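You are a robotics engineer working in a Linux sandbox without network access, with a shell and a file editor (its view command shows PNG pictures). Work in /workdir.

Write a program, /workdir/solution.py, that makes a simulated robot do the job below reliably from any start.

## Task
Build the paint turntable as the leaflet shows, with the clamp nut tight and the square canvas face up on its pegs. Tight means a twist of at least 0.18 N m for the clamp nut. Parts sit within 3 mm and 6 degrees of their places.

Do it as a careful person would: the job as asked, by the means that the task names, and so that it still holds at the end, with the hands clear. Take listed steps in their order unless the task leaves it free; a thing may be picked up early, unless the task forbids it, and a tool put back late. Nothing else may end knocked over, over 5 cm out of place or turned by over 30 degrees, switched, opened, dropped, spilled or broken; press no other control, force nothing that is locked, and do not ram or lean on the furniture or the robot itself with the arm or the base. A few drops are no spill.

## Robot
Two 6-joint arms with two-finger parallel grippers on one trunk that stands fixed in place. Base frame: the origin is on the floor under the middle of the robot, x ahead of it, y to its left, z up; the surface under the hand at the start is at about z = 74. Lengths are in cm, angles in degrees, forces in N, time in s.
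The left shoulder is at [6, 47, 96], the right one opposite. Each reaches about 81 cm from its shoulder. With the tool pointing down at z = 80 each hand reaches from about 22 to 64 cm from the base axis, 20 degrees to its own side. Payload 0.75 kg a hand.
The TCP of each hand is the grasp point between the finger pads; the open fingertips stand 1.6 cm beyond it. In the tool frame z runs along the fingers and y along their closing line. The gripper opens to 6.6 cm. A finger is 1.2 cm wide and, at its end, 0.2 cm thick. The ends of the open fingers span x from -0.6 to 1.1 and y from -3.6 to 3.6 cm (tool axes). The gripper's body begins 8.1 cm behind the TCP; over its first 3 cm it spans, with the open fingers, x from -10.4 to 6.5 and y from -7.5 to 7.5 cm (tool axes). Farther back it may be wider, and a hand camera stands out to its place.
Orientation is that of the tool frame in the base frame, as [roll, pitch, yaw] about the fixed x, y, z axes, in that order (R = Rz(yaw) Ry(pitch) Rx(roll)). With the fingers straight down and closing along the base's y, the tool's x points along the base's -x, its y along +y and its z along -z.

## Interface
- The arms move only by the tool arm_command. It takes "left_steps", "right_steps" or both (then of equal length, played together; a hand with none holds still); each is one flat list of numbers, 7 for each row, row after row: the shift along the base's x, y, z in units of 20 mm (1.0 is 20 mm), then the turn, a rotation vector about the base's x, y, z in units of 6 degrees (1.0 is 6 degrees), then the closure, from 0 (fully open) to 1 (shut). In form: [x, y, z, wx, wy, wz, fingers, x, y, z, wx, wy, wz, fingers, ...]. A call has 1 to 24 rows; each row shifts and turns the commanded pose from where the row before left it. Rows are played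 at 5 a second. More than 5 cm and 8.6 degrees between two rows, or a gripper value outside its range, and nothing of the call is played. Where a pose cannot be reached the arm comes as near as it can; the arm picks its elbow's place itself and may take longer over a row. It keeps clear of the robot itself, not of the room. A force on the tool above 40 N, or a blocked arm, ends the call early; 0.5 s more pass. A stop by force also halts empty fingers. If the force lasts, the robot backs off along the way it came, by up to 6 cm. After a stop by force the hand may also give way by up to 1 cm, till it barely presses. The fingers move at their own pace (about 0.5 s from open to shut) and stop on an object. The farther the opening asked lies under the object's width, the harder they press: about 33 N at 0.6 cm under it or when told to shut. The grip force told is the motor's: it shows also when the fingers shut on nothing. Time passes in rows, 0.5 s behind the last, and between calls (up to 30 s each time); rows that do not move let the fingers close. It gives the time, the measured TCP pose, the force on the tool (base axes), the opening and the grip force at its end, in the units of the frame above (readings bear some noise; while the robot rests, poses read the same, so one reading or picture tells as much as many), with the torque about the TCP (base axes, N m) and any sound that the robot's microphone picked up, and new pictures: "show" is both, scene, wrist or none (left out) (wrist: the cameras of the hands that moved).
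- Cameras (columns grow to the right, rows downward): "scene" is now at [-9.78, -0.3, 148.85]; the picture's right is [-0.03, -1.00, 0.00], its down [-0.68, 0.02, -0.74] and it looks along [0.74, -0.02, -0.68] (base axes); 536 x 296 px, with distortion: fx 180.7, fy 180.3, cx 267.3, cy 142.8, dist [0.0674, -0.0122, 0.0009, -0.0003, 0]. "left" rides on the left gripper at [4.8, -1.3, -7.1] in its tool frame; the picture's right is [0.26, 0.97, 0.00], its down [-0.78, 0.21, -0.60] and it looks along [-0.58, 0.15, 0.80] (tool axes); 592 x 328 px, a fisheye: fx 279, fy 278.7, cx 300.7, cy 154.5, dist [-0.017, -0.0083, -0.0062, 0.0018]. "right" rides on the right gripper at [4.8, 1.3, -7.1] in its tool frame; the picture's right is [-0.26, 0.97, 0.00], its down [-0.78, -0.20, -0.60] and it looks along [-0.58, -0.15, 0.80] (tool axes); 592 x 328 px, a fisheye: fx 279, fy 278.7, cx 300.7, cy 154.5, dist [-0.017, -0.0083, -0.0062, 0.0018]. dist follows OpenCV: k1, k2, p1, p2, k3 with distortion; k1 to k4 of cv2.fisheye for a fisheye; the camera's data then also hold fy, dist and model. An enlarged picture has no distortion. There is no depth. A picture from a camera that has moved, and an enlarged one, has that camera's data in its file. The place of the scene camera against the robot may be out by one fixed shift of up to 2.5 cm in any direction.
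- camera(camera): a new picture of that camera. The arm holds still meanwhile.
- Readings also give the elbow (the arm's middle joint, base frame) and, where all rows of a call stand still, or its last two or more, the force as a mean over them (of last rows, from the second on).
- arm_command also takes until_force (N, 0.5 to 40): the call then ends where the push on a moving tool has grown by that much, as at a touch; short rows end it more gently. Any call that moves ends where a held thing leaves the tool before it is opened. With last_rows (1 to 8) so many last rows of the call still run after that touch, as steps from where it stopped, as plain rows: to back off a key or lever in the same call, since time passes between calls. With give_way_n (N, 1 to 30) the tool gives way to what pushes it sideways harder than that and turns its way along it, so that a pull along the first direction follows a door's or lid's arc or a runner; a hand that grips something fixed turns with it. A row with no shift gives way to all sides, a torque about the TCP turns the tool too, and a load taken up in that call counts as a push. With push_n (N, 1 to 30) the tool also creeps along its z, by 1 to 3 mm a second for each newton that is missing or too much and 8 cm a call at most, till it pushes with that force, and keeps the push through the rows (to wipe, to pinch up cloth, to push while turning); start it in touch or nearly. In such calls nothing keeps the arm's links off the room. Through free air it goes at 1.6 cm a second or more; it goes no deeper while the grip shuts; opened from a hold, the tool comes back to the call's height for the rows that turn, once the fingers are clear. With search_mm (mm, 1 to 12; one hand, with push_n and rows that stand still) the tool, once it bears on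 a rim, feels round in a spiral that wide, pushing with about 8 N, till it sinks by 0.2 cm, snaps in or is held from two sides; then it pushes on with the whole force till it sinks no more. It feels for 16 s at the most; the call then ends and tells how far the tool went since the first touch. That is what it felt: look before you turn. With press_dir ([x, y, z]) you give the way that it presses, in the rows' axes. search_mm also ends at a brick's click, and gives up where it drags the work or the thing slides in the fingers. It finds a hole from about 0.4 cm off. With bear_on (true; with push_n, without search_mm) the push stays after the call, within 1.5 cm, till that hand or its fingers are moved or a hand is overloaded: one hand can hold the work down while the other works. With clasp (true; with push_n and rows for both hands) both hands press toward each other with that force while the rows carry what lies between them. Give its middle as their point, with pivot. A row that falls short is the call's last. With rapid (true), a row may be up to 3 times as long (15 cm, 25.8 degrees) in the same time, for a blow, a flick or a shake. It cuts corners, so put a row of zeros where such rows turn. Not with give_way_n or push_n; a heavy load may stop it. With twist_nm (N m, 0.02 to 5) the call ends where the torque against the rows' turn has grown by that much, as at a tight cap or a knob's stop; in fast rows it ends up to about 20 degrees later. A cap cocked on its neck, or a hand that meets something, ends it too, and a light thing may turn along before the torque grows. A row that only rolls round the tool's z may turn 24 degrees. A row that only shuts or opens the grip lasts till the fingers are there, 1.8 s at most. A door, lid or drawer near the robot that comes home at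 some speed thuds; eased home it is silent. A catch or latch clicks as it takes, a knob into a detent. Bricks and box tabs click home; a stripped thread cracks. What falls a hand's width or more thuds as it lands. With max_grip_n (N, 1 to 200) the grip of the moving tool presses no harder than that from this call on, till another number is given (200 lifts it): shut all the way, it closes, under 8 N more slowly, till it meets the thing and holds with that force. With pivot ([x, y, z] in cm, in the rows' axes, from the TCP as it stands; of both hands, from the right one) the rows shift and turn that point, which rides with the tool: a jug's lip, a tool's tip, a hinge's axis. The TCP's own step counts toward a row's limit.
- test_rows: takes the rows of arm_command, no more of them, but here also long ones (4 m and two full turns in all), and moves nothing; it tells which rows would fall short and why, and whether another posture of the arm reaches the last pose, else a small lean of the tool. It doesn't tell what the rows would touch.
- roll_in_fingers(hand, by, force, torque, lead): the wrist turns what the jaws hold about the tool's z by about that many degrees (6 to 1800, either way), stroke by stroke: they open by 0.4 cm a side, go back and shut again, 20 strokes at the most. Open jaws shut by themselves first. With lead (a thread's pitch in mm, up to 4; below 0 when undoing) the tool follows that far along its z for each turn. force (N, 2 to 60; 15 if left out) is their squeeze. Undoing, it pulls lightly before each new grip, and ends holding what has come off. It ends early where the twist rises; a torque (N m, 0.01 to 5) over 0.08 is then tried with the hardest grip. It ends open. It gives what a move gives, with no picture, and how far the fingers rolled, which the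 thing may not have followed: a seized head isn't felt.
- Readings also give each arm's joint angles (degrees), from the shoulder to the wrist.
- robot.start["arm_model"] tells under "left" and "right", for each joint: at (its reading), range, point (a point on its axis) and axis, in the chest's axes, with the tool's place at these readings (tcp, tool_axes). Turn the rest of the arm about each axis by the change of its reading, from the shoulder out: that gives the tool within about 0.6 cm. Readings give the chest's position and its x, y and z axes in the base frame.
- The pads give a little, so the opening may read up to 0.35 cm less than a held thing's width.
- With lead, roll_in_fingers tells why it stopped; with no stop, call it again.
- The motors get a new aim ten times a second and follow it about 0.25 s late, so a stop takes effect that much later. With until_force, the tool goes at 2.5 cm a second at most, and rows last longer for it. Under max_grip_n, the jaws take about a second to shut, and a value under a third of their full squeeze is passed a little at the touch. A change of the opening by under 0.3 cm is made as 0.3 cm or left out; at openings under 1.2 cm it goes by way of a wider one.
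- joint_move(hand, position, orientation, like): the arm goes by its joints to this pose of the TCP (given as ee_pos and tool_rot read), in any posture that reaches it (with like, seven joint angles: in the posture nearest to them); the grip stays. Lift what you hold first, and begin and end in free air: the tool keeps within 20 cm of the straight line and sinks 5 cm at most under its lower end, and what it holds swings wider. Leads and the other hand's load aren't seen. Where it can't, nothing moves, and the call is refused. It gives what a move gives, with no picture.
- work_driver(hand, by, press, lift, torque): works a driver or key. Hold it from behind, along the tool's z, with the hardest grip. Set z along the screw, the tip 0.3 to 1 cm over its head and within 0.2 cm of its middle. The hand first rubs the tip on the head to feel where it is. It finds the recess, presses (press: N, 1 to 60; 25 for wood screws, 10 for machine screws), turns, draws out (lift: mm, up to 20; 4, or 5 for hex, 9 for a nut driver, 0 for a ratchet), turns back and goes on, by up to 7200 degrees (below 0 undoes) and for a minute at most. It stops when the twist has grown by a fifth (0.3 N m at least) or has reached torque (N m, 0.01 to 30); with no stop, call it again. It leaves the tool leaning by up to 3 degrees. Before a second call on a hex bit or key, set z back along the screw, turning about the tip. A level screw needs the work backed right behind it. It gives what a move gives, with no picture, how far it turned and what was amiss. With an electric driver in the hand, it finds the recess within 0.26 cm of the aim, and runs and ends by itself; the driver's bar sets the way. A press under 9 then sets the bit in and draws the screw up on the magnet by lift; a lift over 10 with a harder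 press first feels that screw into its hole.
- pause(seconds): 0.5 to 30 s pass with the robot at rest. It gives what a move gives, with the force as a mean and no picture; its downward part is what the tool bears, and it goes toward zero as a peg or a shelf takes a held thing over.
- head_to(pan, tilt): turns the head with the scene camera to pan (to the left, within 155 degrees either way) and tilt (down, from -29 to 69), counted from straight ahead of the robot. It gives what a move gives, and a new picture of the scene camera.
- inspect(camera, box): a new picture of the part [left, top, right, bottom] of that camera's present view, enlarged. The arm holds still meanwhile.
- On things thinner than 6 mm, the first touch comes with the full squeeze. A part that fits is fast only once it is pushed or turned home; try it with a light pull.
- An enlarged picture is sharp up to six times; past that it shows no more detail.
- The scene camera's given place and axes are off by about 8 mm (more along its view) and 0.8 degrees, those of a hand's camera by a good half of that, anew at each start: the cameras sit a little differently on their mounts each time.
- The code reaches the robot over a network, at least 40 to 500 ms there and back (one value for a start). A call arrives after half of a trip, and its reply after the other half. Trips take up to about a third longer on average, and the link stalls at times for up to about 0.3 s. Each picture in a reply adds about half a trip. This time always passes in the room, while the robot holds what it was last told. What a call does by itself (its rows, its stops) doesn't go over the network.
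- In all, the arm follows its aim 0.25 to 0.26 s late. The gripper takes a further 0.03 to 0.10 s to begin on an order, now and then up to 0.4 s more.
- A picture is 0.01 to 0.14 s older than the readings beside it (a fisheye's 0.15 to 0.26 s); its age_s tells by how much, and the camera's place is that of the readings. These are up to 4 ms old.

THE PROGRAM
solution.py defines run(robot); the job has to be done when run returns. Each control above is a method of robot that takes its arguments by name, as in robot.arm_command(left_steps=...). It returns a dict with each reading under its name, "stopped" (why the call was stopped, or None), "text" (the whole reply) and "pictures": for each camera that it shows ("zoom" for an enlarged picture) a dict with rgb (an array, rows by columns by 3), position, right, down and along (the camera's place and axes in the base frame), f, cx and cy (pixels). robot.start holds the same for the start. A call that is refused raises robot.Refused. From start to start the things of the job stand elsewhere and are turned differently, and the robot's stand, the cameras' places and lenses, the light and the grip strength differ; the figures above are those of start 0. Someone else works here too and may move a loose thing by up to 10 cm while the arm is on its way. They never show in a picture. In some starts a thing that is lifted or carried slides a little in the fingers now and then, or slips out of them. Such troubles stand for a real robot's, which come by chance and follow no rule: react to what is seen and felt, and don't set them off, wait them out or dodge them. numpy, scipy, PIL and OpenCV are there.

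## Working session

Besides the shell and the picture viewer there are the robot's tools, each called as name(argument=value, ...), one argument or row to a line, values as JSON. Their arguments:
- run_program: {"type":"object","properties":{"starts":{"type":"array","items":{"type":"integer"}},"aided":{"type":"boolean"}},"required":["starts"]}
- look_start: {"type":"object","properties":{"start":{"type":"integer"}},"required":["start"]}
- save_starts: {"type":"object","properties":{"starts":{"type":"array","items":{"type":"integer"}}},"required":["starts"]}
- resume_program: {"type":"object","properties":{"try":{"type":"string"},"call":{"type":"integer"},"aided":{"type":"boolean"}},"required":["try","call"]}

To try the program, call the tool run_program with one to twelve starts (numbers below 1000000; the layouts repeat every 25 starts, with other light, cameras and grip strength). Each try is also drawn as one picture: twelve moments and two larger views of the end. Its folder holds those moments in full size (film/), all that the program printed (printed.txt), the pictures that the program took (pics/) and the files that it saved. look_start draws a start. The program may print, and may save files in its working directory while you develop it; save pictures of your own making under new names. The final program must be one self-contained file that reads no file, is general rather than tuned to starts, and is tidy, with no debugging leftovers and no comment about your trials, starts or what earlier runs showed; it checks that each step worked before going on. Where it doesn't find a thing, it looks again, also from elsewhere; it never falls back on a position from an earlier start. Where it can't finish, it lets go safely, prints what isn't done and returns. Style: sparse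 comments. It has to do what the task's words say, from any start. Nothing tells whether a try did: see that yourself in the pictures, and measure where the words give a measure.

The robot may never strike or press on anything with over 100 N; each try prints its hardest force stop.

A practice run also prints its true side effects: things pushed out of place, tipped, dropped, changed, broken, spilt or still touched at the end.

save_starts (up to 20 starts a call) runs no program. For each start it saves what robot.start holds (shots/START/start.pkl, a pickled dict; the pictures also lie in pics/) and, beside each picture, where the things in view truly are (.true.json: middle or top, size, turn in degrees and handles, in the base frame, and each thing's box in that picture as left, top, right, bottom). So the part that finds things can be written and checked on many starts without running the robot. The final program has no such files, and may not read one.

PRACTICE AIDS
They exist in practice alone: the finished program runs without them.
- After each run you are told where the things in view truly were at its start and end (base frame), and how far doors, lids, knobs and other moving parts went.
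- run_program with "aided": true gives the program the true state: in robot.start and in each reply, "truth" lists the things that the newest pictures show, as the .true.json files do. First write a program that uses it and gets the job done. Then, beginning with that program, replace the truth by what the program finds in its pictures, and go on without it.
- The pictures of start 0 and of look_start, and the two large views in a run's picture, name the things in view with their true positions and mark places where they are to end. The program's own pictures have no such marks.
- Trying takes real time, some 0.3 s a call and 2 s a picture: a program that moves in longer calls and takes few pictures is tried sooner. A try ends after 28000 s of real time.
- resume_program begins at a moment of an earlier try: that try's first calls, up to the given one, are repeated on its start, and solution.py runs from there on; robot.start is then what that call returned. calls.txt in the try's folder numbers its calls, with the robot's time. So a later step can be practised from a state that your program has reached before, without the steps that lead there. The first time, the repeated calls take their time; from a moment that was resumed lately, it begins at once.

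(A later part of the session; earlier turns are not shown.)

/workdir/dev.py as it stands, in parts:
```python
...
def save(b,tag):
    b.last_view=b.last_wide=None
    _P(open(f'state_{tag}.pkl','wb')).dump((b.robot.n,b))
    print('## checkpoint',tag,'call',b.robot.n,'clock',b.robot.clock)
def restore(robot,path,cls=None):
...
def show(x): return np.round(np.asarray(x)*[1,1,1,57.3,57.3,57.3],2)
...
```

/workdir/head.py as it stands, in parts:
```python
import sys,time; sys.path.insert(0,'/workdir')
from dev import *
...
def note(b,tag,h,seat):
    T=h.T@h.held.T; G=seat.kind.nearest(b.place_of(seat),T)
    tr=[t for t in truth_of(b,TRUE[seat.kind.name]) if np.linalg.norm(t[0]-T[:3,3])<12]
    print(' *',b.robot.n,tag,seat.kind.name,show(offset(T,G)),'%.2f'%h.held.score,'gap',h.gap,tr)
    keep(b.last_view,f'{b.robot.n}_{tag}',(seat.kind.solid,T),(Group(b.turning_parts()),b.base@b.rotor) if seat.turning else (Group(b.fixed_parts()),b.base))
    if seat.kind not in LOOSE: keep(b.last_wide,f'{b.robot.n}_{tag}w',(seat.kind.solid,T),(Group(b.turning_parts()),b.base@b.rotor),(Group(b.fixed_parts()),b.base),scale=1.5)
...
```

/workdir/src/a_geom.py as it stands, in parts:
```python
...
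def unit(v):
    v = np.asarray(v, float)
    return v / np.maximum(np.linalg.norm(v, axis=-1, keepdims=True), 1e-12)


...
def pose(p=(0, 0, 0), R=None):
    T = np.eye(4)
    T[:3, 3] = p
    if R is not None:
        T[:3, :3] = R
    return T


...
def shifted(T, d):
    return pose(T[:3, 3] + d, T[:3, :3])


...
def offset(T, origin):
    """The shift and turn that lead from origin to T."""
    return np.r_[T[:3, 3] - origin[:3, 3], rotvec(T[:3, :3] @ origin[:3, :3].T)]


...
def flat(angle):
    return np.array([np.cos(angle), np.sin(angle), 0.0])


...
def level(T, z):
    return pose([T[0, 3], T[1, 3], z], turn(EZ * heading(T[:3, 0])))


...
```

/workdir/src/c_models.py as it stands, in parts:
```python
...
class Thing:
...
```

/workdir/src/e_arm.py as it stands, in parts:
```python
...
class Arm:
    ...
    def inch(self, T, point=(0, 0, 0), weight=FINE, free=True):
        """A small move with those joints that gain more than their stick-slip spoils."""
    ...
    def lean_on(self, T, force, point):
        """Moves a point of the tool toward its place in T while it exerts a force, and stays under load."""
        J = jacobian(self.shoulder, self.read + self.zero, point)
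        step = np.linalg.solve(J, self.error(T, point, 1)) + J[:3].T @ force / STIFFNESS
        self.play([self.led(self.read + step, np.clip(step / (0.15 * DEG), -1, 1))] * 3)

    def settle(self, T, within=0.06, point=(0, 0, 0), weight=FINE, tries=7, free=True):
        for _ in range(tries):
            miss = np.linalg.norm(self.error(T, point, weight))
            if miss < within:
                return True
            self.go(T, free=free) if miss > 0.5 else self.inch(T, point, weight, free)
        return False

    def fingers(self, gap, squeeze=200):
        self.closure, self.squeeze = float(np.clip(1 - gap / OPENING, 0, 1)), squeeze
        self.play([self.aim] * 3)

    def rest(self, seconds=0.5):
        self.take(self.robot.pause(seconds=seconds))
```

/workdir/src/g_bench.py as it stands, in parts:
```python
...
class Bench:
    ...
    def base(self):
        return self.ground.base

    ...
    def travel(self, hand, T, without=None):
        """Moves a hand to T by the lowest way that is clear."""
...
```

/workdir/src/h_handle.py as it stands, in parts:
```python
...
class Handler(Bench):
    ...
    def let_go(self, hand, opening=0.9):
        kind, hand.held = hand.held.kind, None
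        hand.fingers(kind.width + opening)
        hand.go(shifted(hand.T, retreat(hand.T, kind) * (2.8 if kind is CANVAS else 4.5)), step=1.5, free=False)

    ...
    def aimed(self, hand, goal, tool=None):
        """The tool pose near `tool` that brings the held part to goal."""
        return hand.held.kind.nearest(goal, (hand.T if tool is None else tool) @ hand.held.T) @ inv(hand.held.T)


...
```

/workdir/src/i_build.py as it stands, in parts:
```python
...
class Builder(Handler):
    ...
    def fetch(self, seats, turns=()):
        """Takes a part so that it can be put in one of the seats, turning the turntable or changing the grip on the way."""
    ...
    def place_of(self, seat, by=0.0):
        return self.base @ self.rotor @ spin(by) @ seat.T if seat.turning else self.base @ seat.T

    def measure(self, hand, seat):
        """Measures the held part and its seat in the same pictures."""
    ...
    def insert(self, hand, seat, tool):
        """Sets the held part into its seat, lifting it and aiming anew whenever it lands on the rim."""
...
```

resume_program(
  try="054_start0",
  call=688,
  aided=true,
)

```text
start 0: the program ran to its end; ended at 1181 s after 1 calls; force stops 0; side effects: spin peg3 is still touched; picture: runs/056_start0/film.png
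truly, at the start (base frame, cm): thrust bearing middle [30.4, 17.9, 75.4], turned 171.0 degrees; turntable hub middle [40.3, 24.5, 77.5], turned -90.0 degrees; turntable arm middle [51.3, 28.6, 75.5], turned -80.0 degrees; turntable arm middle [56.8, 26.0, 75.5], turned -90.0 degrees; thick washer middle [43.8, 15.3, 75.1], turned 20.0 degrees; canvas peg middle [40.2, 19.5, 77.0], turned -88.0 degrees; canvas peg middle [61.5, 31.9, 77.0], turned -167.0 degrees; canvas peg middle [48.7, 14.2, 77.0], turned -155.0 degrees; canvas peg middle [29.1, 27.6, 77.0], turned 117.0 degrees; square canvas middle [45.8, -41.6, 82.5], turned -90.0 degrees; splash wall middle [45.8, -21.9, 80.4], turned 0.0 degrees; splash wall middle [45.8, -26.4, 80.4], turned 0.0 degrees; splash wall middle [45.8, -30.9, 80.4], turned 0.0 degrees; splash wall middle [45.8, -35.4, 80.4], turned 0.0 degrees; clamp nut middle [63.6, 27.0, 75.2], turned 63.0 degrees; turntable base middle [45.8, -4.0, 77.2], turned -90.0 degrees
truly, at the end (base frame, cm): thrust bearing middle [45.8, -4.0, 77.2], turned 135.0 degrees; turntable hub middle [45.9, -4.1, 80.4], turned 120.0 degrees; turntable arm middle [45.9, -4.1, 80.9], turned -146.0 degrees; turntable arm middle [45.9, -4.1, 80.9], turned -56.0 degrees; thick washer middle [45.9, -4.1, 81.7], turned -58.0 degrees; canvas peg middle [40.8, -7.4, 83.2], turned -175.0 degrees; canvas peg middle [48.6, 3.5, 79.0], turned -130.0 degrees; canvas peg middle [56.0, 13.4, 77.0], turned -94.0 degrees; canvas peg middle [49.6, -9.4, 83.2], turned -177.0 degrees; square canvas middle [45.8, -41.6, 82.5], turned -90.0 degrees; splash wall middle [45.8, -21.8, 80.4], turned 0.0 degrees; splash wall middle [45.8, -26.3, 80.4], turned 0.0 degrees; splash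 wall middle [45.8, -30.8, 80.4], turned 0.0 degrees; splash wall middle [45.8, -35.3, 80.4], turned 0.0 degrees; clamp nut middle [46.0, -4.2, 82.6], turned 9.0 degrees; turntable base middle [45.8, -4.1, 77.2], turned -90.0 degrees
[([45.9, -4.1, 80.9], 3), ([45.9, -4.1, 80.9], 3), ([40.8, -7.4, 83.3], 12), ([51.1, 0.1, 83.4], 18), ([44.9, 3.2, 84.4], 93), ([49.6, -9.4, 83.3], 1)]
```

```bash
cd /workdir
cat > solution.py <<'EOF'
import sys; sys.path.insert(0,'/workdir')
from head import *
def run(robot):
    b=restore(robot,'/workdir/runs/051_start0/state_peg1.pkl',Finisher)
    free=[s for s in PEG_SEATS if all(np.linalg.norm(t.T[:3,3]-s.T[:3,3])>1 for t in b.on_rotor)]
    leg=b.fetch(free); h=leg.hand; seat=leg.seat; b.seat=PEG_SEATS.index(seat)
    tool=b.aimed(h,b.place_of(seat),leg.tool)
    b.travel(h,shifted(tool,EZ*2.4)); b.measure(h,seat); b.note('over',h,seat)
    save(b,'peghover')
EOF
```

```text
(no output)
```

resume_program(
  try="051_start0",
  call=469,
  aided=true,
)

```text
start 0: the program ran to its end; ended at 875 s after 12 calls; force stops 0; side effects: spin peg1 is still touched; picture: runs/057_start0/film.png
truly, at the start (base frame, cm): thrust bearing middle [30.4, 17.9, 75.4], turned 171.0 degrees; turntable hub middle [40.3, 24.5, 77.5], turned -90.0 degrees; turntable arm middle [51.3, 28.6, 75.5], turned -80.0 degrees; turntable arm middle [56.8, 26.0, 75.5], turned -90.0 degrees; thick washer middle [43.8, 15.3, 75.1], turned 20.0 degrees; canvas peg middle [40.2, 19.5, 77.0], turned -88.0 degrees; canvas peg middle [61.5, 31.9, 77.0], turned -167.0 degrees; canvas peg middle [48.7, 14.2, 77.0], turned -155.0 degrees; canvas peg middle [29.1, 27.6, 77.0], turned 117.0 degrees; square canvas middle [45.8, -41.6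, 82.5], turned -90.0 degrees; splash wall middle [45.8, -21.9, 80.4], turned 0.0 degrees; splash wall middle [45.8, -26.4, 80.4], turned 0.0 degrees; splash wall middle [45.8, -30.9, 80.4], turned 0.0 degrees; splash wall middle [45.8, -35.4, 80.4], turned 0.0 degrees; clamp nut middle [63.6, 27.0, 75.2], turned 63.0 degrees; turntable base middle [45.8, -4.0, 77.2], turned -90.0 degrees
truly, at the end (base frame, cm): thrust bearing middle [45.8, -4.0, 77.2], turned 135.0 degrees; turntable hub middle [45.8, -4.1, 80.3], turned 127.0 degrees; turntable arm middle [45.8, -4.1, 80.8], turned -139.0 degrees; turntable arm middle [45.8, -4.1, 80.8], turned -49.0 degrees; thick washer middle [45.8, -4.1, 81.6], turned -51.0 degrees; canvas peg middle [40.2, 19.5, 77.0], turned -88.0 degrees; canvas peg middle [50.5, 0.1, 84.7], turned -169.0 degrees; canvas peg middle [41.6, 0.8, 82.4], turned -174.0 degrees; canvas peg middle [29.1, 27.6, 77.0], turned 117.0 degrees; square canvas middle [45.8, -41.6, 82.5], turned -90.0 degrees; splash wall middle [45.8, -21.8, 80.4], turned 0.0 degrees; splash wall middle [45.8, -26.3, 80.4], turned 0.0 degrees; splash wall middle [45.8, -30.8, 80.4], turned 0.0 degrees; splash wall middle [45.8, -35.3, 80.4], turned 0.0 degrees; clamp nut middle [45.8, -4.1, 82.5], turned 16.0 degrees; turntable base middle [45.8, -4.1, 77.2], turned -90.0 degrees
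leg left 34.15668461072836 [-0.46  0.    3.23] True 0.0 [50.87  0.44 80.49]
 * 481 over peg [-0.13 -0.15  2.18 -0.39  0.34 -0.  ] 0.70 gap 2.15 [([50.5, 0.1, 84.7], -169.0, 1), ([41.6, 0.8, 82.4], -174.0, 0)]
## checkpoint peghover call 481 clock 874.6
```

```bash
cd /workdir && cat > solution.py <<'EOF'
import sys; sys.path.insert(0,'/workdir')
from head import *
def tr(b,tag):
    b.robot.camera(camera='scene'); h=b.left
    t=[(x['centre'],x['tilt']) for x in b.robot.truth if 'peg' in x['name'] and x['centre'][2]>78 ]+[(x['yaw'],x['tilt']) for x in b.robot.truth if 'arm' in x['name']][:1]
    print(tag,'z %.2f'%(h.T@h.held.T)[2,3],'gap',h.gap,'F',h.grip_force,t)
def run(robot):
    b=restore(robot,'/workdir/runs/057_start0/state_peghover.pkl',Finisher)
    h=b.left; seat=PEG_SEATS[b.seat]
    out=unit((b.place_of(seat)[:3,3]-b.base[:3,3])*[1,1,0])
    for sq in (2,5,200):
        tool=shifted(b.aimed(h,b.place_of(seat)),0.4*out); pt=h.held.T[:3,3]
        h.settle(shifted(tool,EZ*1.4),0.1,pt); h.fingers(0,sq); h.rest(1); tr(b,'hover %d'%sq)
        for z in (1.0,0.8,0.6,0.4,0.2):
            h.inch(shifted(tool,EZ*z),pt,(1,1,1,3,3,3),free=False); h.rest(1); tr(b,z)
        h.go(shifted(tool,EZ*1.6),free=False); h.fingers(0); b.measure(h,seat); b.note('up',h,seat); print(show(offset(h.held.T,pose())))
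EOF
```

```text
(no output)
```

resume_program(
  try="057_start0",
  call=481,
  aided=true,
)

```text
start 0: the program ran to its end; ended at 959 s after 71 calls; force stops 0; side effects: spin peg1 is still touched; picture: runs/058_start0/film.png
truly, at the start (base frame, cm): thrust bearing middle [30.4, 17.9, 75.4], turned 171.0 degrees; turntable hub middle [40.3, 24.5, 77.5], turned -90.0 degrees; turntable arm middle [51.3, 28.6, 75.5], turned -80.0 degrees; turntable arm middle [56.8, 26.0, 75.5], turned -90.0 degrees; thick washer middle [43.8, 15.3, 75.1], turned 20.0 degrees; canvas peg middle [40.2, 19.5, 77.0], turned -88.0 degrees; canvas peg middle [61.5, 31.9, 77.0], turned -167.0 degrees; canvas peg middle [48.7, 14.2, 77.0], turned -155.0 degrees; canvas peg middle [29.1, 27.6, 77.0], turned 117.0 degrees; square canvas middle [45.8, -41.6, 82.5], turned -90.0 degrees; splash wall middle [45.8, -21.9, 80.4], turned 0.0 degrees; splash wall middle [45.8, -26.4, 80.4], turned 0.0 degrees; splash wall middle [45.8, -30.9, 80.4], turned 0.0 degrees; splash wall middle [45.8, -35.4, 80.4], turned 0.0 degrees; clamp nut middle [63.6, 27.0, 75.2], turned 63.0 degrees; turntable base middle [45.8, -4.0, 77.2], turned -90.0 degrees
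truly, at the end (base frame, cm): thrust bearing middle [45.8, -4.0, 77.2], turned 135.0 degrees; turntable hub middle [45.8, -4.1, 80.3], turned 127.0 degrees; turntable arm middle [45.8, -4.1, 80.8], turned -139.0 degrees; turntable arm middle [45.8, -4.1, 80.8], turned -49.0 degrees; thick washer middle [45.7, -4.1, 81.6], turned -51.0 degrees; canvas peg middle [40.2, 19.5, 77.0], turned -88.0 degrees; canvas peg middle [51.0, 0.4, 84.2], turned -170.0 degrees; canvas peg middle [41.6, 0.7, 82.4], turned -174.0 degrees; canvas peg middle [29.1, 27.6, 77.0], turned 117.0 degrees; square canvas middle [45.8, -41.6, 82.5], turned -90.0 degrees; splash wall middle [45.8, -21.8, 80.4], turned 0.0 degrees; splash wall middle [45.8, -26.3, 80.4], turned 0.0 degrees; splash wall middle [45.8, -30.8, 80.4], turned 0.0 degrees; splash wall middle [45.8, -35.3, 80.4], turned 0.0 degrees; clamp nut middle [45.8, -4.1, 82.5], turned 16.0 degrees; turntable base middle [45.8, -4.1, 77.2], turned -90.0 degrees
hover 2 z 81.92 gap 2.22 F 4.2 [([51.0, 0.5, 83.9], 0), ([41.6, 0.8, 82.4], 0), (-139.0, 0)]
1.0 z 81.51 gap 2.22 F 4.3 [([50.9, 0.5, 83.5], 1), ([41.6, 0.8, 82.4], 0), (-139.0, 0)]
0.8 z 81.58 gap 2.22 F 4.0 [([51.0, 0.4, 83.6], 1), ([41.6, 0.8, 82.4], 0), (-139.0, 0)]
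0.6 z 81.29 gap 2.22 F 4.9 [([50.9, 0.4, 83.3], 1), ([41.7, 1.0, 82.4], 3), (-140.0, 3)]
0.4 z 81.24 gap 2.22 F 4.5 [([50.9, 0.4, 83.2], 0), ([41.8, 1.0, 82.5], 3), (-140.0, 3)]
0.2 z 81.20 gap 2.22 F 3.8 [([50.9, 0.4, 83.2], 1), ([41.8, 1.0, 82.4], 3), (-140.0, 3)]
 * 505 up peg [0.32 0.31 1.65 0.73 0.32 0.  ] 0.67 gap 2.15 [([50.9, 0.5, 84.1], -170.0, 1), ([41.5, 0.7, 82.4], -174.0, 0)]
[   1.39    0.      2.78    0.04 -145.42    0.14]
hover 5 z 81.87 gap 2.18 F 7.6 [([50.8, 0.5, 83.8], 0), ([41.5, 0.7, 82.4], 0), (-138.0, 0)]
1.0 z 81.57 gap 2.18 F 7.3 [([50.8, 0.5, 83.5], 0), ([41.5, 0.7, 82.4], 0), (-139.0, 0)]
0.8 z 81.35 gap 2.18 F 7.2 [([50.8, 0.6, 83.3], 1), ([41.6, 0.9, 82.4], 2), (-139.0, 2)]
0.6 z 81.43 gap 2.18 F 7.7 [([50.9, 0.5, 83.4], 1), ([41.6, 0.8, 82.4], 2), (-139.0, 2)]
0.4 z 81.30 gap 2.18 F 7.4 [([50.9, 0.5, 83.3], 1), ([41.7, 0.9, 82.4], 3), (-139.0, 3)]
0.2 z 81.29 gap 2.18 F 7.4 [([51.0, 0.4, 83.3], 2), ([41.7, 1.0, 82.4], 3), (-139.0, 3)]
 * 529 up peg [ 0.36  0.13  1.68 -0.16 -0.19  0.  ] 0.69 gap 2.15 [([50.9, 0.4, 84.2], -171.0, 0), ([41.5, 0.7, 82.4], -173.0, 0)]
[   1.42   -0.03    2.79    0.02 -145.45    0.13]
hover 200 z 82.00 gap 2.15 F 30.9 [([50.8, 0.5, 84.0], 0), ([41.5, 0.7, 82.4], 0), (-138.0, 0)]
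1.0 z 81.54 gap 2.15 F 30.7 [([50.8, 0.5, 83.5], 1), ([41.5, 0.7, 82.4], 0), (-138.0, 0)]
0.8 z 81.34 gap 2.15 F 30.8 [([50.8, 0.5, 83.4], 1), ([41.6, 0.8, 82.4], 2), (-138.0, 2)]
0.6 z 81.31 gap 2.15 F 30.6 [([50.9, 0.5, 83.3], 1), ([41.6, 0.9, 82.4], 2), (-139.0, 2)]
0.4 z 81.31 gap 2.15 F 32.2 [([50.9, 0.4, 83.3], 1), ([41.7, 0.9, 82.4], 3), (-139.0, 3)]
0.2 z 81.26 gap 2.15 F 31.2 [([51.0, 0.4, 83.3], 1), ([41.8, 1.0, 82.5], 3), (-139.0, 3)]
 * 552 up peg [ 0.41  0.2   1.7  -0.28 -0.12 -0.  ] 0.68 gap 2.15 [([51.0, 0.4, 84.2], -170.0, 1), ([41.6, 0.7, 82.4], -174.0, 0)]
[   1.4     0.01    2.79    0.03 -145.38   -0.02]
```

```bash
cd /workdir && head -14 runs/058_start0/printed.txt | cut -c1-200
```

```text
hover 2 z 81.92 gap 2.22 F 4.2 [([51.0, 0.5, 83.9], 0), ([41.6, 0.8, 82.4], 0), (-139.0, 0)]
1.0 z 81.51 gap 2.22 F 4.3 [([50.9, 0.5, 83.5], 1), ([41.6, 0.8, 82.4], 0), (-139.0, 0)]
0.8 z 81.58 gap 2.22 F 4.0 [([51.0, 0.4, 83.6], 1), ([41.6, 0.8, 82.4], 0), (-139.0, 0)]
0.6 z 81.29 gap 2.22 F 4.9 [([50.9, 0.4, 83.3], 1), ([41.7, 1.0, 82.4], 3), (-140.0, 3)]
0.4 z 81.24 gap 2.22 F 4.5 [([50.9, 0.4, 83.2], 0), ([41.8, 1.0, 82.5], 3), (-140.0, 3)]
0.2 z 81.20 gap 2.22 F 3.8 [([50.9, 0.4, 83.2], 1), ([41.8, 1.0, 82.4], 3), (-140.0, 3)]
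 * 505 up peg [0.32 0.31 1.65 0.73 0.32 0.  ] 0.67 gap 2.15 [([50.9, 0.5, 84.1], -170.0, 1), ([41.5, 0.7, 82.4], -174.0, 0)]
[   1.39    0.      2.78    0.04 -145.42    0.14]
hover 5 z 81.87 gap 2.18 F 7.6 [([50.8, 0.5, 83.8], 0), ([41.5, 0.7, 82.4], 0), (-138.0, 0)]
1.0 z 81.57 gap 2.18 F 7.3 [([50.8, 0.5, 83.5], 0), ([41.5, 0.7, 82.4], 0), (-139.0, 0)]
0.8 z 81.35 gap 2.18 F 7.2 [([50.8, 0.6, 83.3], 1), ([41.6, 0.9, 82.4], 2), (-139.0, 2)]
0.6 z 81.43 gap 2.18 F 7.7 [([50.9, 0.5, 83.4], 1), ([41.6, 0.8, 82.4], 2), (-139.0, 2)]
0.4 z 81.30 gap 2.18 F 7.4 [([50.9, 0.5, 83.3], 1), ([41.7, 0.9, 82.4], 3), (-139.0, 3)]
0.2 z 81.29 gap 2.18 F 7.4 [([51.0, 0.4, 83.3], 2), ([41.7, 1.0, 82.4], 3), (-139.0, 3)]
```

```bash
cd /workdir && cat > solution.py <<'EOF'
import sys; sys.path.insert(0,'/workdir')
from head import *
def tr(b,tag):
    b.robot.camera(camera='scene'); h=b.left
    t=[(x['centre'],x['tilt']) for x in b.robot.truth if 'peg' in x['name'] and x['centre'][2]>78 ]+[(x['centre'][2],x['yaw'],x['tilt']) for x in b.robot.truth if 'arm' in x['name']][:1]
    print(tag,'z %.2f'%(h.T@h.held.T)[2,3],'F',h.grip_force,t)
def run(robot):
    b=restore(robot,'/workdir/runs/057_start0/state_peghover.pkl',Finisher)
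    h=b.left; seat=PEG_SEATS[b.seat]
    out=unit((b.place_of(seat)[:3,3]-b.base[:3,3])*[1,1,0])
    for sq,off in ((1,0.4),(200,0.16),(200,0.4)):
        tool=shifted(b.aimed(h,b.place_of(seat)),off*out); pt=h.held.T[:3,3]
        h.settle(shifted(tool,EZ*1.4),0.1,pt); h.fingers(0,sq); h.rest(1); tr(b,'hover %d'%sq)
        h.inch(shifted(tool,EZ*1.1),pt,(1,1,1,3,3,3),free=False)
        for f in (0,1,2,4,6):
            h.lean_on(shifted(tool,EZ*0.7),-EZ*f,pt); h.rest(1); tr(b,f)
        h.go(shifted(tool,EZ*1.6),free=False); h.fingers(0); b.measure(h,seat); b.note('up',h,seat); print(show(offset(h.held.T,pose())))
EOF
```

```text
(no output)
```

resume_program(
  try="057_start0",
  call=481,
  aided=true,
)

```text
start 0: the program ran to its end; ended at 965 s after 77 calls; force stops 0; side effects: spin peg1 is still touched; picture: runs/059_start0/film.png
truly, at the start (base frame, cm): thrust bearing middle [30.4, 17.9, 75.4], turned 171.0 degrees; turntable hub middle [40.3, 24.5, 77.5], turned -90.0 degrees; turntable arm middle [51.3, 28.6, 75.5], turned -80.0 degrees; turntable arm middle [56.8, 26.0, 75.5], turned -90.0 degrees; thick washer middle [43.8, 15.3, 75.1], turned 20.0 degrees; canvas peg middle [40.2, 19.5, 77.0], turned -88.0 degrees; canvas peg middle [61.5, 31.9, 77.0], turned -167.0 degrees; canvas peg middle [48.7, 14.2, 77.0], turned -155.0 degrees; canvas peg middle [29.1, 27.6, 77.0], turned 117.0 degrees; square canvas middle [45.8, -41.6, 82.5], turned -90.0 degrees; splash wall middle [45.8, -21.9, 80.4], turned 0.0 degrees; splash wall middle [45.8, -26.4, 80.4], turned 0.0 degrees; splash wall middle [45.8, -30.9, 80.4], turned 0.0 degrees; splash wall middle [45.8, -35.4, 80.4], turned 0.0 degrees; clamp nut middle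 [63.6, 27.0, 75.2], turned 63.0 degrees; turntable base middle [45.8, -4.0, 77.2], turned -90.0 degrees
truly, at the end (base frame, cm): thrust bearing middle [45.8, -4.0, 77.2], turned 135.0 degrees; turntable hub middle [45.8, -4.1, 80.3], turned 134.0 degrees; turntable arm middle [45.8, -4.1, 80.8], turned -132.0 degrees; turntable arm middle [45.8, -4.1, 80.8], turned -42.0 degrees; thick washer middle [45.7, -4.1, 81.6], turned -43.0 degrees; canvas peg middle [40.2, 19.5, 77.0], turned -88.0 degrees; canvas peg middle [50.4, 0.9, 84.1], turned -166.0 degrees; canvas peg middle [41.0, 0.1, 82.4], turned -167.0 degrees; canvas peg middle [29.1, 27.6, 77.0], turned 117.0 degrees; square canvas middle [45.8, -41.6, 82.5], turned -90.0 degrees; splash wall middle [45.8, -21.8, 80.4], turned 0.0 degrees; splash wall middle [45.8, -26.3, 80.4], turned 0.0 degrees; splash wall middle [45.8, -30.8, 80.4], turned 0.0 degrees; splash wall middle [45.8, -35.3, 80.4], turned 0.0 degrees; clamp nut middle [45.8, -4.1, 82.5], turned 24.0 degrees; turntable base middle [45.8, -4.1, 77.2], turned -90.0 degrees
hover 1 z 81.99 F 3.7 [([50.9, 0.5, 84.0], 0), ([41.6, 0.8, 82.4], 0), (80.8, -139.0, 0)]
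0 z 81.43 F 3.5 [([51.0, 0.4, 83.5], 0), ([41.7, 0.8, 82.5], 1), (80.8, -139.0, 1)]
1 z 81.35 F 3.3 [([51.0, 0.4, 83.4], 0), ([41.7, 0.9, 82.4], 2), (80.8, -139.0, 2)]
2 z 80.99 F 2.7 [([50.9, 0.6, 83.2], 1), ([41.7, 0.9, 82.4], 3), (80.9, -139.0, 3)]
4 z 80.87 F 2.1 [([50.8, 0.7, 83.2], 1), ([41.6, 0.9, 82.4], 3), (80.9, -138.0, 3)]
6 z 80.61 F 2.6 [([50.7, 0.8, 83.2], 1), ([41.5, 0.8, 82.4], 3), (80.9, -137.0, 3)]
 * 506 up peg [ 0.75 -0.05  2.32 -1.68 -1.16 -0.  ] 0.70 gap 2.15 [([51.1, 0.4, 84.8], -166.0, 2), ([41.4, 0.5, 82.4], -172.0, 0)]
[   0.98    0.03    2.39    0.16 -147.9     0.47]
hover 200 z 81.94 F 30.3 [([50.5, 0.5, 84.0], 0), ([41.4, 0.5, 82.4], 0), (80.8, -137.0, 0)]
0 z 81.20 F 29.8 [([50.5, 0.4, 83.2], 0), ([41.4, 0.6, 82.4], 0), (80.8, -137.0, 0)]
1 z 81.11 F 29.8 [([50.4, 0.5, 83.1], 0), ([41.3, 0.5, 82.4], 0), (80.8, -136.0, 0)]
2 z 80.96 F 29.2 [([50.4, 0.5, 83.0], 0), ([41.3, 0.5, 82.4], 0), (80.8, -136.0, 0)]
4 z 80.65 F 30.0 [([50.3, 0.6, 82.7], 1), ([41.3, 0.6, 82.4], 3), (80.9, -134.0, 3)]
6 z 80.60 F 29.8 [([50.3, 0.7, 82.6], 1), ([41.3, 0.6, 82.4], 4), (80.9, -134.0, 4)]
 * 533 up peg [ 0.18 -0.19  1.6  -0.08  0.03 -0.  ] 0.71 gap 2.15 [([50.4, 0.5, 84.1], -166.0, 0), ([41.2, 0.4, 82.4], -169.0, 0)]
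[   0.93   -0.      2.39    0.2  -147.86    0.52]
hover 200 z 82.03 F 29.6 [([50.5, 0.9, 84.0], 1), ([41.2, 0.4, 82.4], 0), (80.8, -134.0, 0)]
0 z 81.22 F 29.7 [([50.5, 0.8, 83.2], 0), ([41.3, 0.5, 82.5], 3), (80.9, -134.0, 3)]
1 z 81.20 F 29.9 [([50.5, 0.8, 83.2], 0), ([41.3, 0.5, 82.5], 3), (80.9, -134.0, 3)]
2 z 81.17 F 29.9 [([50.5, 0.9, 83.2], 0), ([41.3, 0.5, 82.5], 4), (80.9, -133.0, 4)]
4 z 81.11 F 29.6 [([50.5, 0.9, 83.1], 0), ([41.3, 0.5, 82.5], 4), (80.9, -133.0, 4)]
6 z 81.10 F 29.2 [([50.4, 1.0, 83.1], 0), ([41.2, 0.4, 82.5], 4), (80.9, -132.0, 4)]
 * 558 up peg [ 0.47  0.06  1.57 -0.16  0.11 -0.  ] 0.71 gap 2.15 [([50.4, 0.9, 84.1], -166.0, 0), ([41.0, 0.1, 82.4], -167.0, 0)]
[   0.94    0.01    2.35    0.11 -147.85    0.37]
```

```bash
cd /workdir && head -4 runs/059_start0/printed.txt | cut -c1-200
```

```text
hover 1 z 81.99 F 3.7 [([50.9, 0.5, 84.0], 0), ([41.6, 0.8, 82.4], 0), (80.8, -139.0, 0)]
0 z 81.43 F 3.5 [([51.0, 0.4, 83.5], 0), ([41.7, 0.8, 82.5], 1), (80.8, -139.0, 1)]
1 z 81.35 F 3.3 [([51.0, 0.4, 83.4], 0), ([41.7, 0.9, 82.4], 2), (80.8, -139.0, 2)]
2 z 80.99 F 2.7 [([50.9, 0.6, 83.2], 1), ([41.7, 0.9, 82.4], 3), (80.9, -139.0, 3)]
```

```bash
cd /workdir && grep -n "\* \|leg\|left" runs/052_start0/printed.txt | cut -c1-230 | head -40
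```

```text
1:leg left 34.15668461072836 [-0.46  0.    3.23] True 0.0 [50.87  0.44 80.49]
2: * 484 hover peg [ 0.03 -0.01  1.57 -0.1   0.17 -0.  ] 0.67 gap 2.15 [([50.6, 0.2, 84.1], -171.0, 0), ([41.6, 0.8, 82.4], -174.0, 0)]
3: * 495 low peg [ 0.07 -0.07  0.02 -0.7  -0.15 -0.  ] 0.68 gap 2.15 [([50.6, 0.2, 82.5], -170.0, 1), ([41.5, 0.7, 82.4], -173.0, 0)]
4:left 0.02206888923475958
6:leg left 34.062914237455196 [-0.46  0.    3.23] True 0.0 [41.26 -8.09 80.49]
7: * 517 hover peg [ 0.03 -0.06  1.31  0.16  0.4   0.  ] 0.68 gap 2.15 [([41.0, -8.3, 83.8], -151.0, 0), ([41.5, 0.7, 82.4], -173.0, 0)]
8: * 526 low peg [-0.09  0.02  1.02 -3.18  1.69 -0.08] 0.69 gap 2.15 [([40.8, -8.3, 83.3], -151.0, 1), ([41.3, 0.5, 82.5], -172.0, 3)]
9: * 530 hover peg [-0.12 -0.12  1.17  2.34 -2.12  0.01] 0.71 gap 2.15 [([40.8, -8.5, 83.7], -151.0, 3), ([41.5, 0.7, 82.4], -173.0, 0)]
10: * 539 low peg [ 0.06 -0.05  0.69 -0.16 -0.28 -0.  ] 0.70 gap 2.15 [([40.9, -8.2, 83.2], -151.0, 0), ([41.6, 0.8, 82.4], 175.0, 0)]
11: * 542 hover peg [ 0.18 -0.21  1.58 -0.27 -0.2  -0.  ] 0.69 gap 2.15 [([40.8, -8.1, 84.1], -151.0, 0), ([41.8, 1.0, 82.4], 172.0, 0)]
12: * 552 low peg [ 0.07 -0.   -0.05  0.13 -0.08  0.  ] 0.69 gap 2.15 [([40.6, -7.7, 82.5], -151.0, 0), ([42.1, 1.1, 82.4], 170.0, 0)]
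13:left -0.04563544156134469
16:leg left 42.04062767770283 [-0.58  0.    3.16] True 0.0 [49.84 -9.   80.59]
19:leg left 42.04062767770283 [-0.58  0.    3.16] True 0.0 [49.84 -9.   80.59]
22:leg left 42.04062767770283 [-0.58  0.    3.16] True 0.0 [49.84 -9.   80.59]
23: * 597 hover peg [-0.15  0.12  1.49  0.96 -0.11  0.  ] 0.70 gap 2.15 [([40.6, -7.8, 82.4], -151.0, 0), ([49.5, -9.3, 83.8], -177.0, 1)]
24: * 606 low peg [-0.1   0.1  -0.05 -0.24 -0.62  0.  ] 0.71 gap 2.15 [([40.7, -8.0, 82.5], -151.0, 3), ([49.6, -9.3, 82.2], -177.0, 1)]
25:left -0.05287748547634408
33:leg right 81.35499788210134 [ 2.11 -7.4   0.83] True 0.0 [46.09 -3.69 84.63]
```

```bash
cd /workdir && cat > solution.py <<'EOF'
import sys; sys.path.insert(0,'/workdir')
from head import *
def tr(b):
    b.robot.camera(camera='scene'); h=b.left
    p=[x for x in b.robot.truth if 'peg' in x['name'] and np.hypot(x['centre'][0]-42,x['centre'][1]-1)<4]
    a=[x for x in b.robot.truth if 'arm' in x['name']][0]
    return '%.2f t%d '%((h.T@h.held.T)[2,3]-b.base[2,3]-5.45,a['tilt'])+(' '.join('[%.1f %d %d]'%(x['centre'][2],x['tilt'],(x['yaw']-a['yaw'])%360) for x in p))
def run(robot):
    b=restore(robot,'/workdir/runs/057_start0/state_peghover.pkl',Finisher)
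    h=b.left; seat=min(PEG_SEATS,key=lambda s:np.linalg.norm(b.place_of(s)[:2,3]-[50,-9]))
    rng=np.random.default_rng(1)
    tool=b.aimed(h,b.place_of(seat)); b.travel(h,shifted(tool,EZ*2.2))
    for k in range(10):
        b.measure(h,seat); pt=h.held.T[:3,3]
        G=b.aimed(h,level(b.place_of(seat),b.place_of(seat)[2,3]))
        tool=shifted(G,0.1*flat(rng.uniform(0,7)))
        h.settle(shifted(tool,EZ*1.4),0.1,pt); out=[]
        for z in (1.1,0.85,0.6,0.35):
            for _ in range(2): h.inch(shifted(tool,EZ*z),pt,(1,1,1,3,3,3),free=False)
            if z<1: out.append(tr(b))
        h.go(shifted(tool,EZ*1.7),free=False); print(k,' | '.join(out),'|',tr(b))
EOF
```

```text
(no output)
```

resume_program(
  try="057_start0",
  call=481,
  aided=true,
)

```text
start 0: the program crashed; ended at 875 s after 0 calls; force stops 0; side effects: spin peg1 is still touched; picture: runs/060_start0/film.png
truly, at the start (base frame, cm): thrust bearing middle [30.4, 17.9, 75.4], turned 171.0 degrees; turntable hub middle [40.3, 24.5, 77.5], turned -90.0 degrees; turntable arm middle [51.3, 28.6, 75.5], turned -80.0 degrees; turntable arm middle [56.8, 26.0, 75.5], turned -90.0 degrees; thick washer middle [43.8, 15.3, 75.1], turned 20.0 degrees; canvas peg middle [40.2, 19.5, 77.0], turned -88.0 degrees; canvas peg middle [61.5, 31.9, 77.0], turned -167.0 degrees; canvas peg middle [48.7, 14.2, 77.0], turned -155.0 degrees; canvas peg middle [29.1, 27.6, 77.0], turned 117.0 degrees; square canvas middle [45.8, -41.6, 82.5], turned -90.0 degrees; splash wall middle [45.8, -21.9, 80.4], turned 0.0 degrees; splash wall middle [45.8, -26.4, 80.4], turned 0.0 degrees; splash wall middle [45.8, -30.9, 80.4], turned 0.0 degrees; splash wall middle [45.8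, -35.4, 80.4], turned 0.0 degrees; clamp nut middle [63.6, 27.0, 75.2], turned 63.0 degrees; turntable base middle [45.8, -4.0, 77.2], turned -90.0 degrees
truly, at the end (base frame, cm): thrust bearing middle [45.8, -4.0, 77.2], turned 135.0 degrees; turntable hub middle [45.8, -4.1, 80.3], turned 127.0 degrees; turntable arm middle [45.8, -4.1, 80.8], turned -139.0 degrees; turntable arm middle [45.8, -4.1, 80.8], turned -49.0 degrees; thick washer middle [45.8, -4.1, 81.6], turned -51.0 degrees; canvas peg middle [40.2, 19.5, 77.0], turned -88.0 degrees; canvas peg middle [50.5, 0.1, 84.7], turned -171.0 degrees; canvas peg middle [41.6, 0.8, 82.4], turned -174.0 degrees; canvas peg middle [29.1, 27.6, 77.0], turned 117.0 degrees; square canvas middle [45.8, -41.6, 82.5], turned -90.0 degrees; splash wall middle [45.8, -21.8, 80.4], turned 0.0 degrees; splash wall middle [45.8, -26.3, 80.4], turned 0.0 degrees; splash wall middle [45.8, -30.8, 80.4], turned 0.0 degrees; splash wall middle [45.8, -35.3, 80.4], turned 0.0 degrees; clamp nut middle [45.8, -4.1, 82.5], turned 16.0 degrees; turntable base middle [45.8, -4.1, 77.2], turned -90.0 degrees
Traceback (most recent call last):
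  File "solution.py", line 12, in run
    tool=b.aimed(h,b.place_of(seat)); b.travel(h,shifted(tool,EZ*2.2))
                                      ~~~~~~~~^^^^^^^^^^^^^^^^^^^^^^^^
  File "/workdir/src/g_bench.py", line 86, in travel
    raise Trouble(f"the {hand.name} hand cannot get there")
dev.Trouble: the left hand cannot get there
```

```bash
cd /workdir && sed -i 's/\[:2,3\]-\[50,-9\]))/[:2,3]-[41,-8]))/' solution.py
```

```text
(no output)
```

resume_program(
  try="057_start0",
  call=481,
  aided=true,
)

```text
start 0: the program ran to its end; ended at 1081 s after 173 calls; force stops 0; side effects: spin peg1 is still touched; picture: runs/061_start0/film.png
truly, at the start (base frame, cm): thrust bearing middle [30.4, 17.9, 75.4], turned 171.0 degrees; turntable hub middle [40.3, 24.5, 77.5], turned -90.0 degrees; turntable arm middle [51.3, 28.6, 75.5], turned -80.0 degrees; turntable arm middle [56.8, 26.0, 75.5], turned -90.0 degrees; thick washer middle [43.8, 15.3, 75.1], turned 20.0 degrees; canvas peg middle [40.2, 19.5, 77.0], turned -88.0 degrees; canvas peg middle [61.5, 31.9, 77.0], turned -167.0 degrees; canvas peg middle [48.7, 14.2, 77.0], turned -155.0 degrees; canvas peg middle [29.1, 27.6, 77.0], turned 117.0 degrees; square canvas middle [45.8, -41.6, 82.5], turned -90.0 degrees; splash wall middle [45.8, -21.9, 80.4], turned 0.0 degrees; splash wall middle [45.8, -26.4, 80.4], turned 0.0 degrees; splash wall middle [45.8, -30.9, 80.4], turned 0.0 degrees; splash wall middle [45.8, -35.4, 80.4], turned 0.0 degrees; clamp nut middle [63.6, 27.0, 75.2], turned 63.0 degrees; turntable base middle [45.8, -4.0, 77.2], turned -90.0 degrees
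truly, at the end (base frame, cm): thrust bearing middle [45.8, -4.0, 77.2], turned 135.0 degrees; turntable hub middle [45.8, -4.0, 80.3], turned 112.0 degrees; turntable arm middle [45.8, -4.0, 80.8], turned -154.0 degrees; turntable arm middle [45.8, -4.0, 80.8], turned -64.0 degrees; thick washer middle [45.8, -4.0, 81.6], turned -66.0 degrees; canvas peg middle [40.2, 19.5, 77.0], turned -88.0 degrees; canvas peg middle [40.2, -6.9, 84.4], turned -169.0 degrees; canvas peg middle [42.9, 1.7, 82.4], turned 171.0 degrees; canvas peg middle [29.1, 27.6, 77.0], turned 117.0 degrees; square canvas middle [45.8, -41.6, 82.5], turned -90.0 degrees; splash wall middle [45.8, -21.8, 80.4], turned 0.0 degrees; splash wall middle [45.8, -26.3, 80.4], turned 0.0 degrees; splash wall middle [45.8, -30.8, 80.4], turned 0.0 degrees; splash wall middle [45.8, -35.3, 80.4], turned 0.0 degrees; clamp nut middle [45.8, -4.0, 82.5], turned 1.0 degrees; turntable base middle [45.8, -4.1, 77.2], turned -90.0 degrees
0 0.69 t0 [82.4 0 325] | 0.45 t0 [82.4 0 325] | 0.22 t0 [82.4 0 325] | 1.49 t0 [82.4 0 325]
1 0.85 t2 [82.5 2 325] | 0.79 t3 [82.5 3 325] | 0.80 t2 [82.5 2 325] | 1.47 t0 [82.4 0 325]
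2 0.90 t1 [82.4 1 325] | 0.75 t3 [82.5 3 325] | 0.76 t3 [82.5 3 325] | 1.79 t0 [82.4 0 325]
3 0.78 t2 [82.5 2 324] | 0.72 t3 [82.5 3 325] | 0.69 t3 [82.4 3 325] | 1.54 t0 [82.4 0 325]
4 0.87 t0 [82.4 0 324] | 0.66 t0 [82.4 0 325] | 0.40 t0 [82.4 0 325] | 1.70 t0 [82.4 0 325]
5 0.86 t0 [82.4 0 324] | 0.69 t0 [82.4 0 325] | 0.42 t0 [82.4 0 325] | 2.01 t0 [82.4 0 325]
6 0.95 t1 [82.4 1 325] | 0.80 t3 [82.5 3 324] | 0.79 t3 [82.5 3 325] | 2.07 t0 [82.4 0 325]
7 0.81 t0 [82.4 0 325] | 0.63 t0 [82.4 0 325] | 0.23 t0 [82.4 0 325] | 1.71 t0 [82.4 0 324]
8 1.05 t0 [82.4 0 324] | 0.80 t0 [82.4 0 324] | 0.17 t0 [82.4 0 325] | 1.88 t0 [82.4 0 325]
9 1.06 t0 [82.4 0 324] | 0.69 t0 [82.4 0 325] | 0.26 t0 [82.4 0 325] | 1.88 t0 [82.4 0 325]
```

```bash
cd /workdir && cat > solution.py <<'EOF'
import sys; sys.path.insert(0,'/workdir')
from head import *
def tr(b):
    b.robot.camera(camera='scene'); h=b.left; T=h.T@h.held.T
    p=[x for x in b.robot.truth if 'peg' in x['name'] and np.linalg.norm(x['centre'][:2]-T[:2,3])>2]
    a=[x for x in b.robot.truth if 'arm' in x['name']][0]
    return '%.2f t%d '%(T[2,3]-b.base[2,3]-5.45,a['tilt'])+(''.join('[%.1f %d %d]'%(x['centre'][2],x['tilt'],(x['yaw']-a['yaw'])%360) for x in p))
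def run(robot):
    b=restore(robot,'/workdir/runs/057_start0/state_peghover.pkl',Finisher)
    Builder.note=lambda *a:None
    h=b.left; seat=PEG_SEATS[b.seat]; tool=h.T
    for k in range(2):
        print('left',b.insert(h,seat,tool),tr(b)); b.let_go(h); b.on_rotor.append(Thing(PEG,seat.T))
        free=[s for s in PEG_SEATS if all(np.linalg.norm(t.T[:3,3]-s.T[:3,3])>1 for t in b.on_rotor)]
        leg=b.fetch(free); h,seat,tool=leg.hand,leg.seat,leg.tool
    rng=np.random.default_rng(1)
    tool=b.aimed(h,b.place_of(seat),tool); b.travel(h,shifted(tool,EZ*2.2))
    b.seat=PEG_SEATS.index(seat); save(b,'peg4hover')
    for k in range(10):
        b.measure(h,seat); pt=h.held.T[:3,3]
        G=b.aimed(h,level(b.place_of(seat),b.place_of(seat)[2,3]))
        tool=shifted(G,0.15*flat(rng.uniform(0,7)))
        h.settle(shifted(tool,EZ*1.4),0.1,pt); out=[]
        for z in (1.1,0.85,0.6,0.35):
            for _ in range(2): h.inch(shifted(tool,EZ*z),pt,(1,1,1,3,3,3),free=False)
            if z<0.7: out.append(tr(b))
        h.go(shifted(tool,EZ*1.7),free=False); print(k,' | '.join(out),'|',tr(b))
EOF
```

```text
(no output)
```

resume_program(
  try="057_start0",
  call=481,
  aided=true,
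)

```text
start 0: the program ran to its end; ended at 1222 s after 255 calls; force stops 0; side effects: spin peg0 on the floor; spin peg3 is still touched; picture: runs/062_start0/film.png
truly, at the start (base frame, cm): thrust bearing middle [30.4, 17.9, 75.4], turned 171.0 degrees; turntable hub middle [40.3, 24.5, 77.5], turned -90.0 degrees; turntable arm middle [51.3, 28.6, 75.5], turned -80.0 degrees; turntable arm middle [56.8, 26.0, 75.5], turned -90.0 degrees; thick washer middle [43.8, 15.3, 75.1], turned 20.0 degrees; canvas peg middle [40.2, 19.5, 77.0], turned -88.0 degrees; canvas peg middle [61.5, 31.9, 77.0], turned -167.0 degrees; canvas peg middle [48.7, 14.2, 77.0], turned -155.0 degrees; canvas peg middle [29.1, 27.6, 77.0], turned 117.0 degrees; square canvas middle [45.8, -41.6, 82.5], turned -90.0 degrees; splash wall middle [45.8, -21.9, 80.4], turned 0.0 degrees; splash wall middle [45.8, -26.4, 80.4], turned 0.0 degrees; splash wall middle [45.8, -30.9, 80.4], turned 0.0 degrees; splash wall middle [45.8, -35.4, 80.4], turned 0.0 degrees; clamp nut middle [63.6, 27.0, 75.2], turned 63.0 degrees; turntable base middle [45.8, -4.0, 77.2], turned -90.0 degrees
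truly, at the end (base frame, cm): thrust bearing middle [45.8, -4.0, 77.2], turned 135.0 degrees; turntable hub middle [45.8, -4.1, 80.3], turned 107.0 degrees; turntable arm middle [45.8, -4.1, 80.8], turned -159.0 degrees; turntable arm middle [45.8, -4.1, 80.8], turned -69.0 degrees; canvas peg middle [62.5, -1.8, 76.0], turned -75.0 degrees; canvas peg middle [43.5, 1.9, 82.4], turned 155.0 degrees; canvas peg middle [50.5, -8.9, 84.3], turned -171.0 degrees; square canvas middle [45.8, -41.6, 82.5], turned -90.0 degrees; splash wall middle [45.8, -21.8, 80.4], turned 0.0 degrees; splash wall middle [45.8, -26.3, 80.4], turned 0.0 degrees; splash wall middle [45.8, -30.8, 80.4], turned 0.0 degrees; splash wall middle [45.8, -35.3, 80.4], turned 0.0 degrees; clamp nut middle [45.8, -4.1, 82.5], turned -4.0 degrees; turntable base middle [45.8, -4.0, 77.2], turned -90.0 degrees; turntable board middle [45.8, -4.0, 75.4], turned -90.0 degrees; turntable leaflet middle [80.5, -6.2, 87.3], turned -88.0 degrees
left 0.2251863205155189 0.25 t0 [77.0 0 49][82.4 0 325][77.0 0 254]
leg left 34.38114235625184 [-0.46  0.    3.23] True 0.0 [41.38 -8.25 80.46]
left 0.41845725075533835 0.41 t0 [82.4 0 326][82.4 0 325][77.0 0 255]
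route 5.013047831797273 52
leg left 42.36450731650327 [-0.58  0.    3.16] True 0.0 [50.39 -8.63 80.67]
## checkpoint peg4hover call 570 clock 1014.9
0 0.70 t0 [82.4 0 348][82.4 0 325][82.4 0 325] | 0.44 t0 [82.4 0 348][82.4 0 325][82.4 0 325] | 1.46 t4 [82.5 4 348][82.6 4 326][82.1 4 325]
1 0.70 t0 [82.4 0 285][76.0 89 63][82.4 0 315] | 0.55 t0 [82.4 0 286][76.0 89 64][82.4 0 315] | 1.52 t0 [82.4 0 285][76.0 89 62][82.4 0 315]
2 1.29 t0 [82.4 0 285][76.0 89 62][82.4 0 315] | 0.69 t0 [82.4 0 285][76.0 89 61][82.4 0 315] | 1.71 t0 [82.4 0 285][76.0 89 61][82.4 0 314]
3 0.62 t0 [82.4 0 285][76.0 89 60][82.4 0 314] | 0.35 t0 [82.4 0 285][76.0 89 60][82.4 0 314] | 1.31 t0 [82.4 0 285][76.0 89 60][82.4 0 314]
4 0.77 t0 [82.4 0 285][76.0 89 60][82.4 0 315] | 0.48 t0 [82.4 0 285][76.0 89 59][82.4 0 315] | 1.40 t1 [82.6 4 285][76.0 89 65][82.4 4 318]
5 0.62 t0 [1.2 90 40][76.0 89 84][82.4 0 314] | 0.50 t0 [1.2 90 40][76.0 89 84][82.4 0 314] | 1.76 t0 [1.2 90 40][76.0 89 84][82.4 0 314]
6 0.68 t0 [1.2 90 40][76.0 89 84][82.4 0 314] | 0.91 t0 [1.2 90 40][76.0 89 84][82.4 0 314] | 1.65 t0 [1.2 90 40][76.0 89 84][82.4 0 314]
7 0.92 t0 [1.2 90 40][76.0 89 84][82.4 0 314] | 0.71 t0 [1.2 90 40][76.0 89 84][82.4 0 314] | 1.85 t0 [1.2 90 40][76.0 89 84][82.4 0 314]
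8 0.59 t0 [1.2 90 40][76.0 89 84][82.4 0 314] | 0.34 t0 [1.2 90 40][76.0 89 84][82.4 0 314] | 1.68 t0 [1.2 90 40][76.0 89 84][82.4 0 314]
9 0.42 t0 [1.2 90 40][76.0 89 84][82.4 0 314] | 0.48 t0 [1.2 90 40][76.0 89 84][82.4 0 314] | 2.11 t0 [1.2 90 40][76.0 89 84][82.4 0 314]
```

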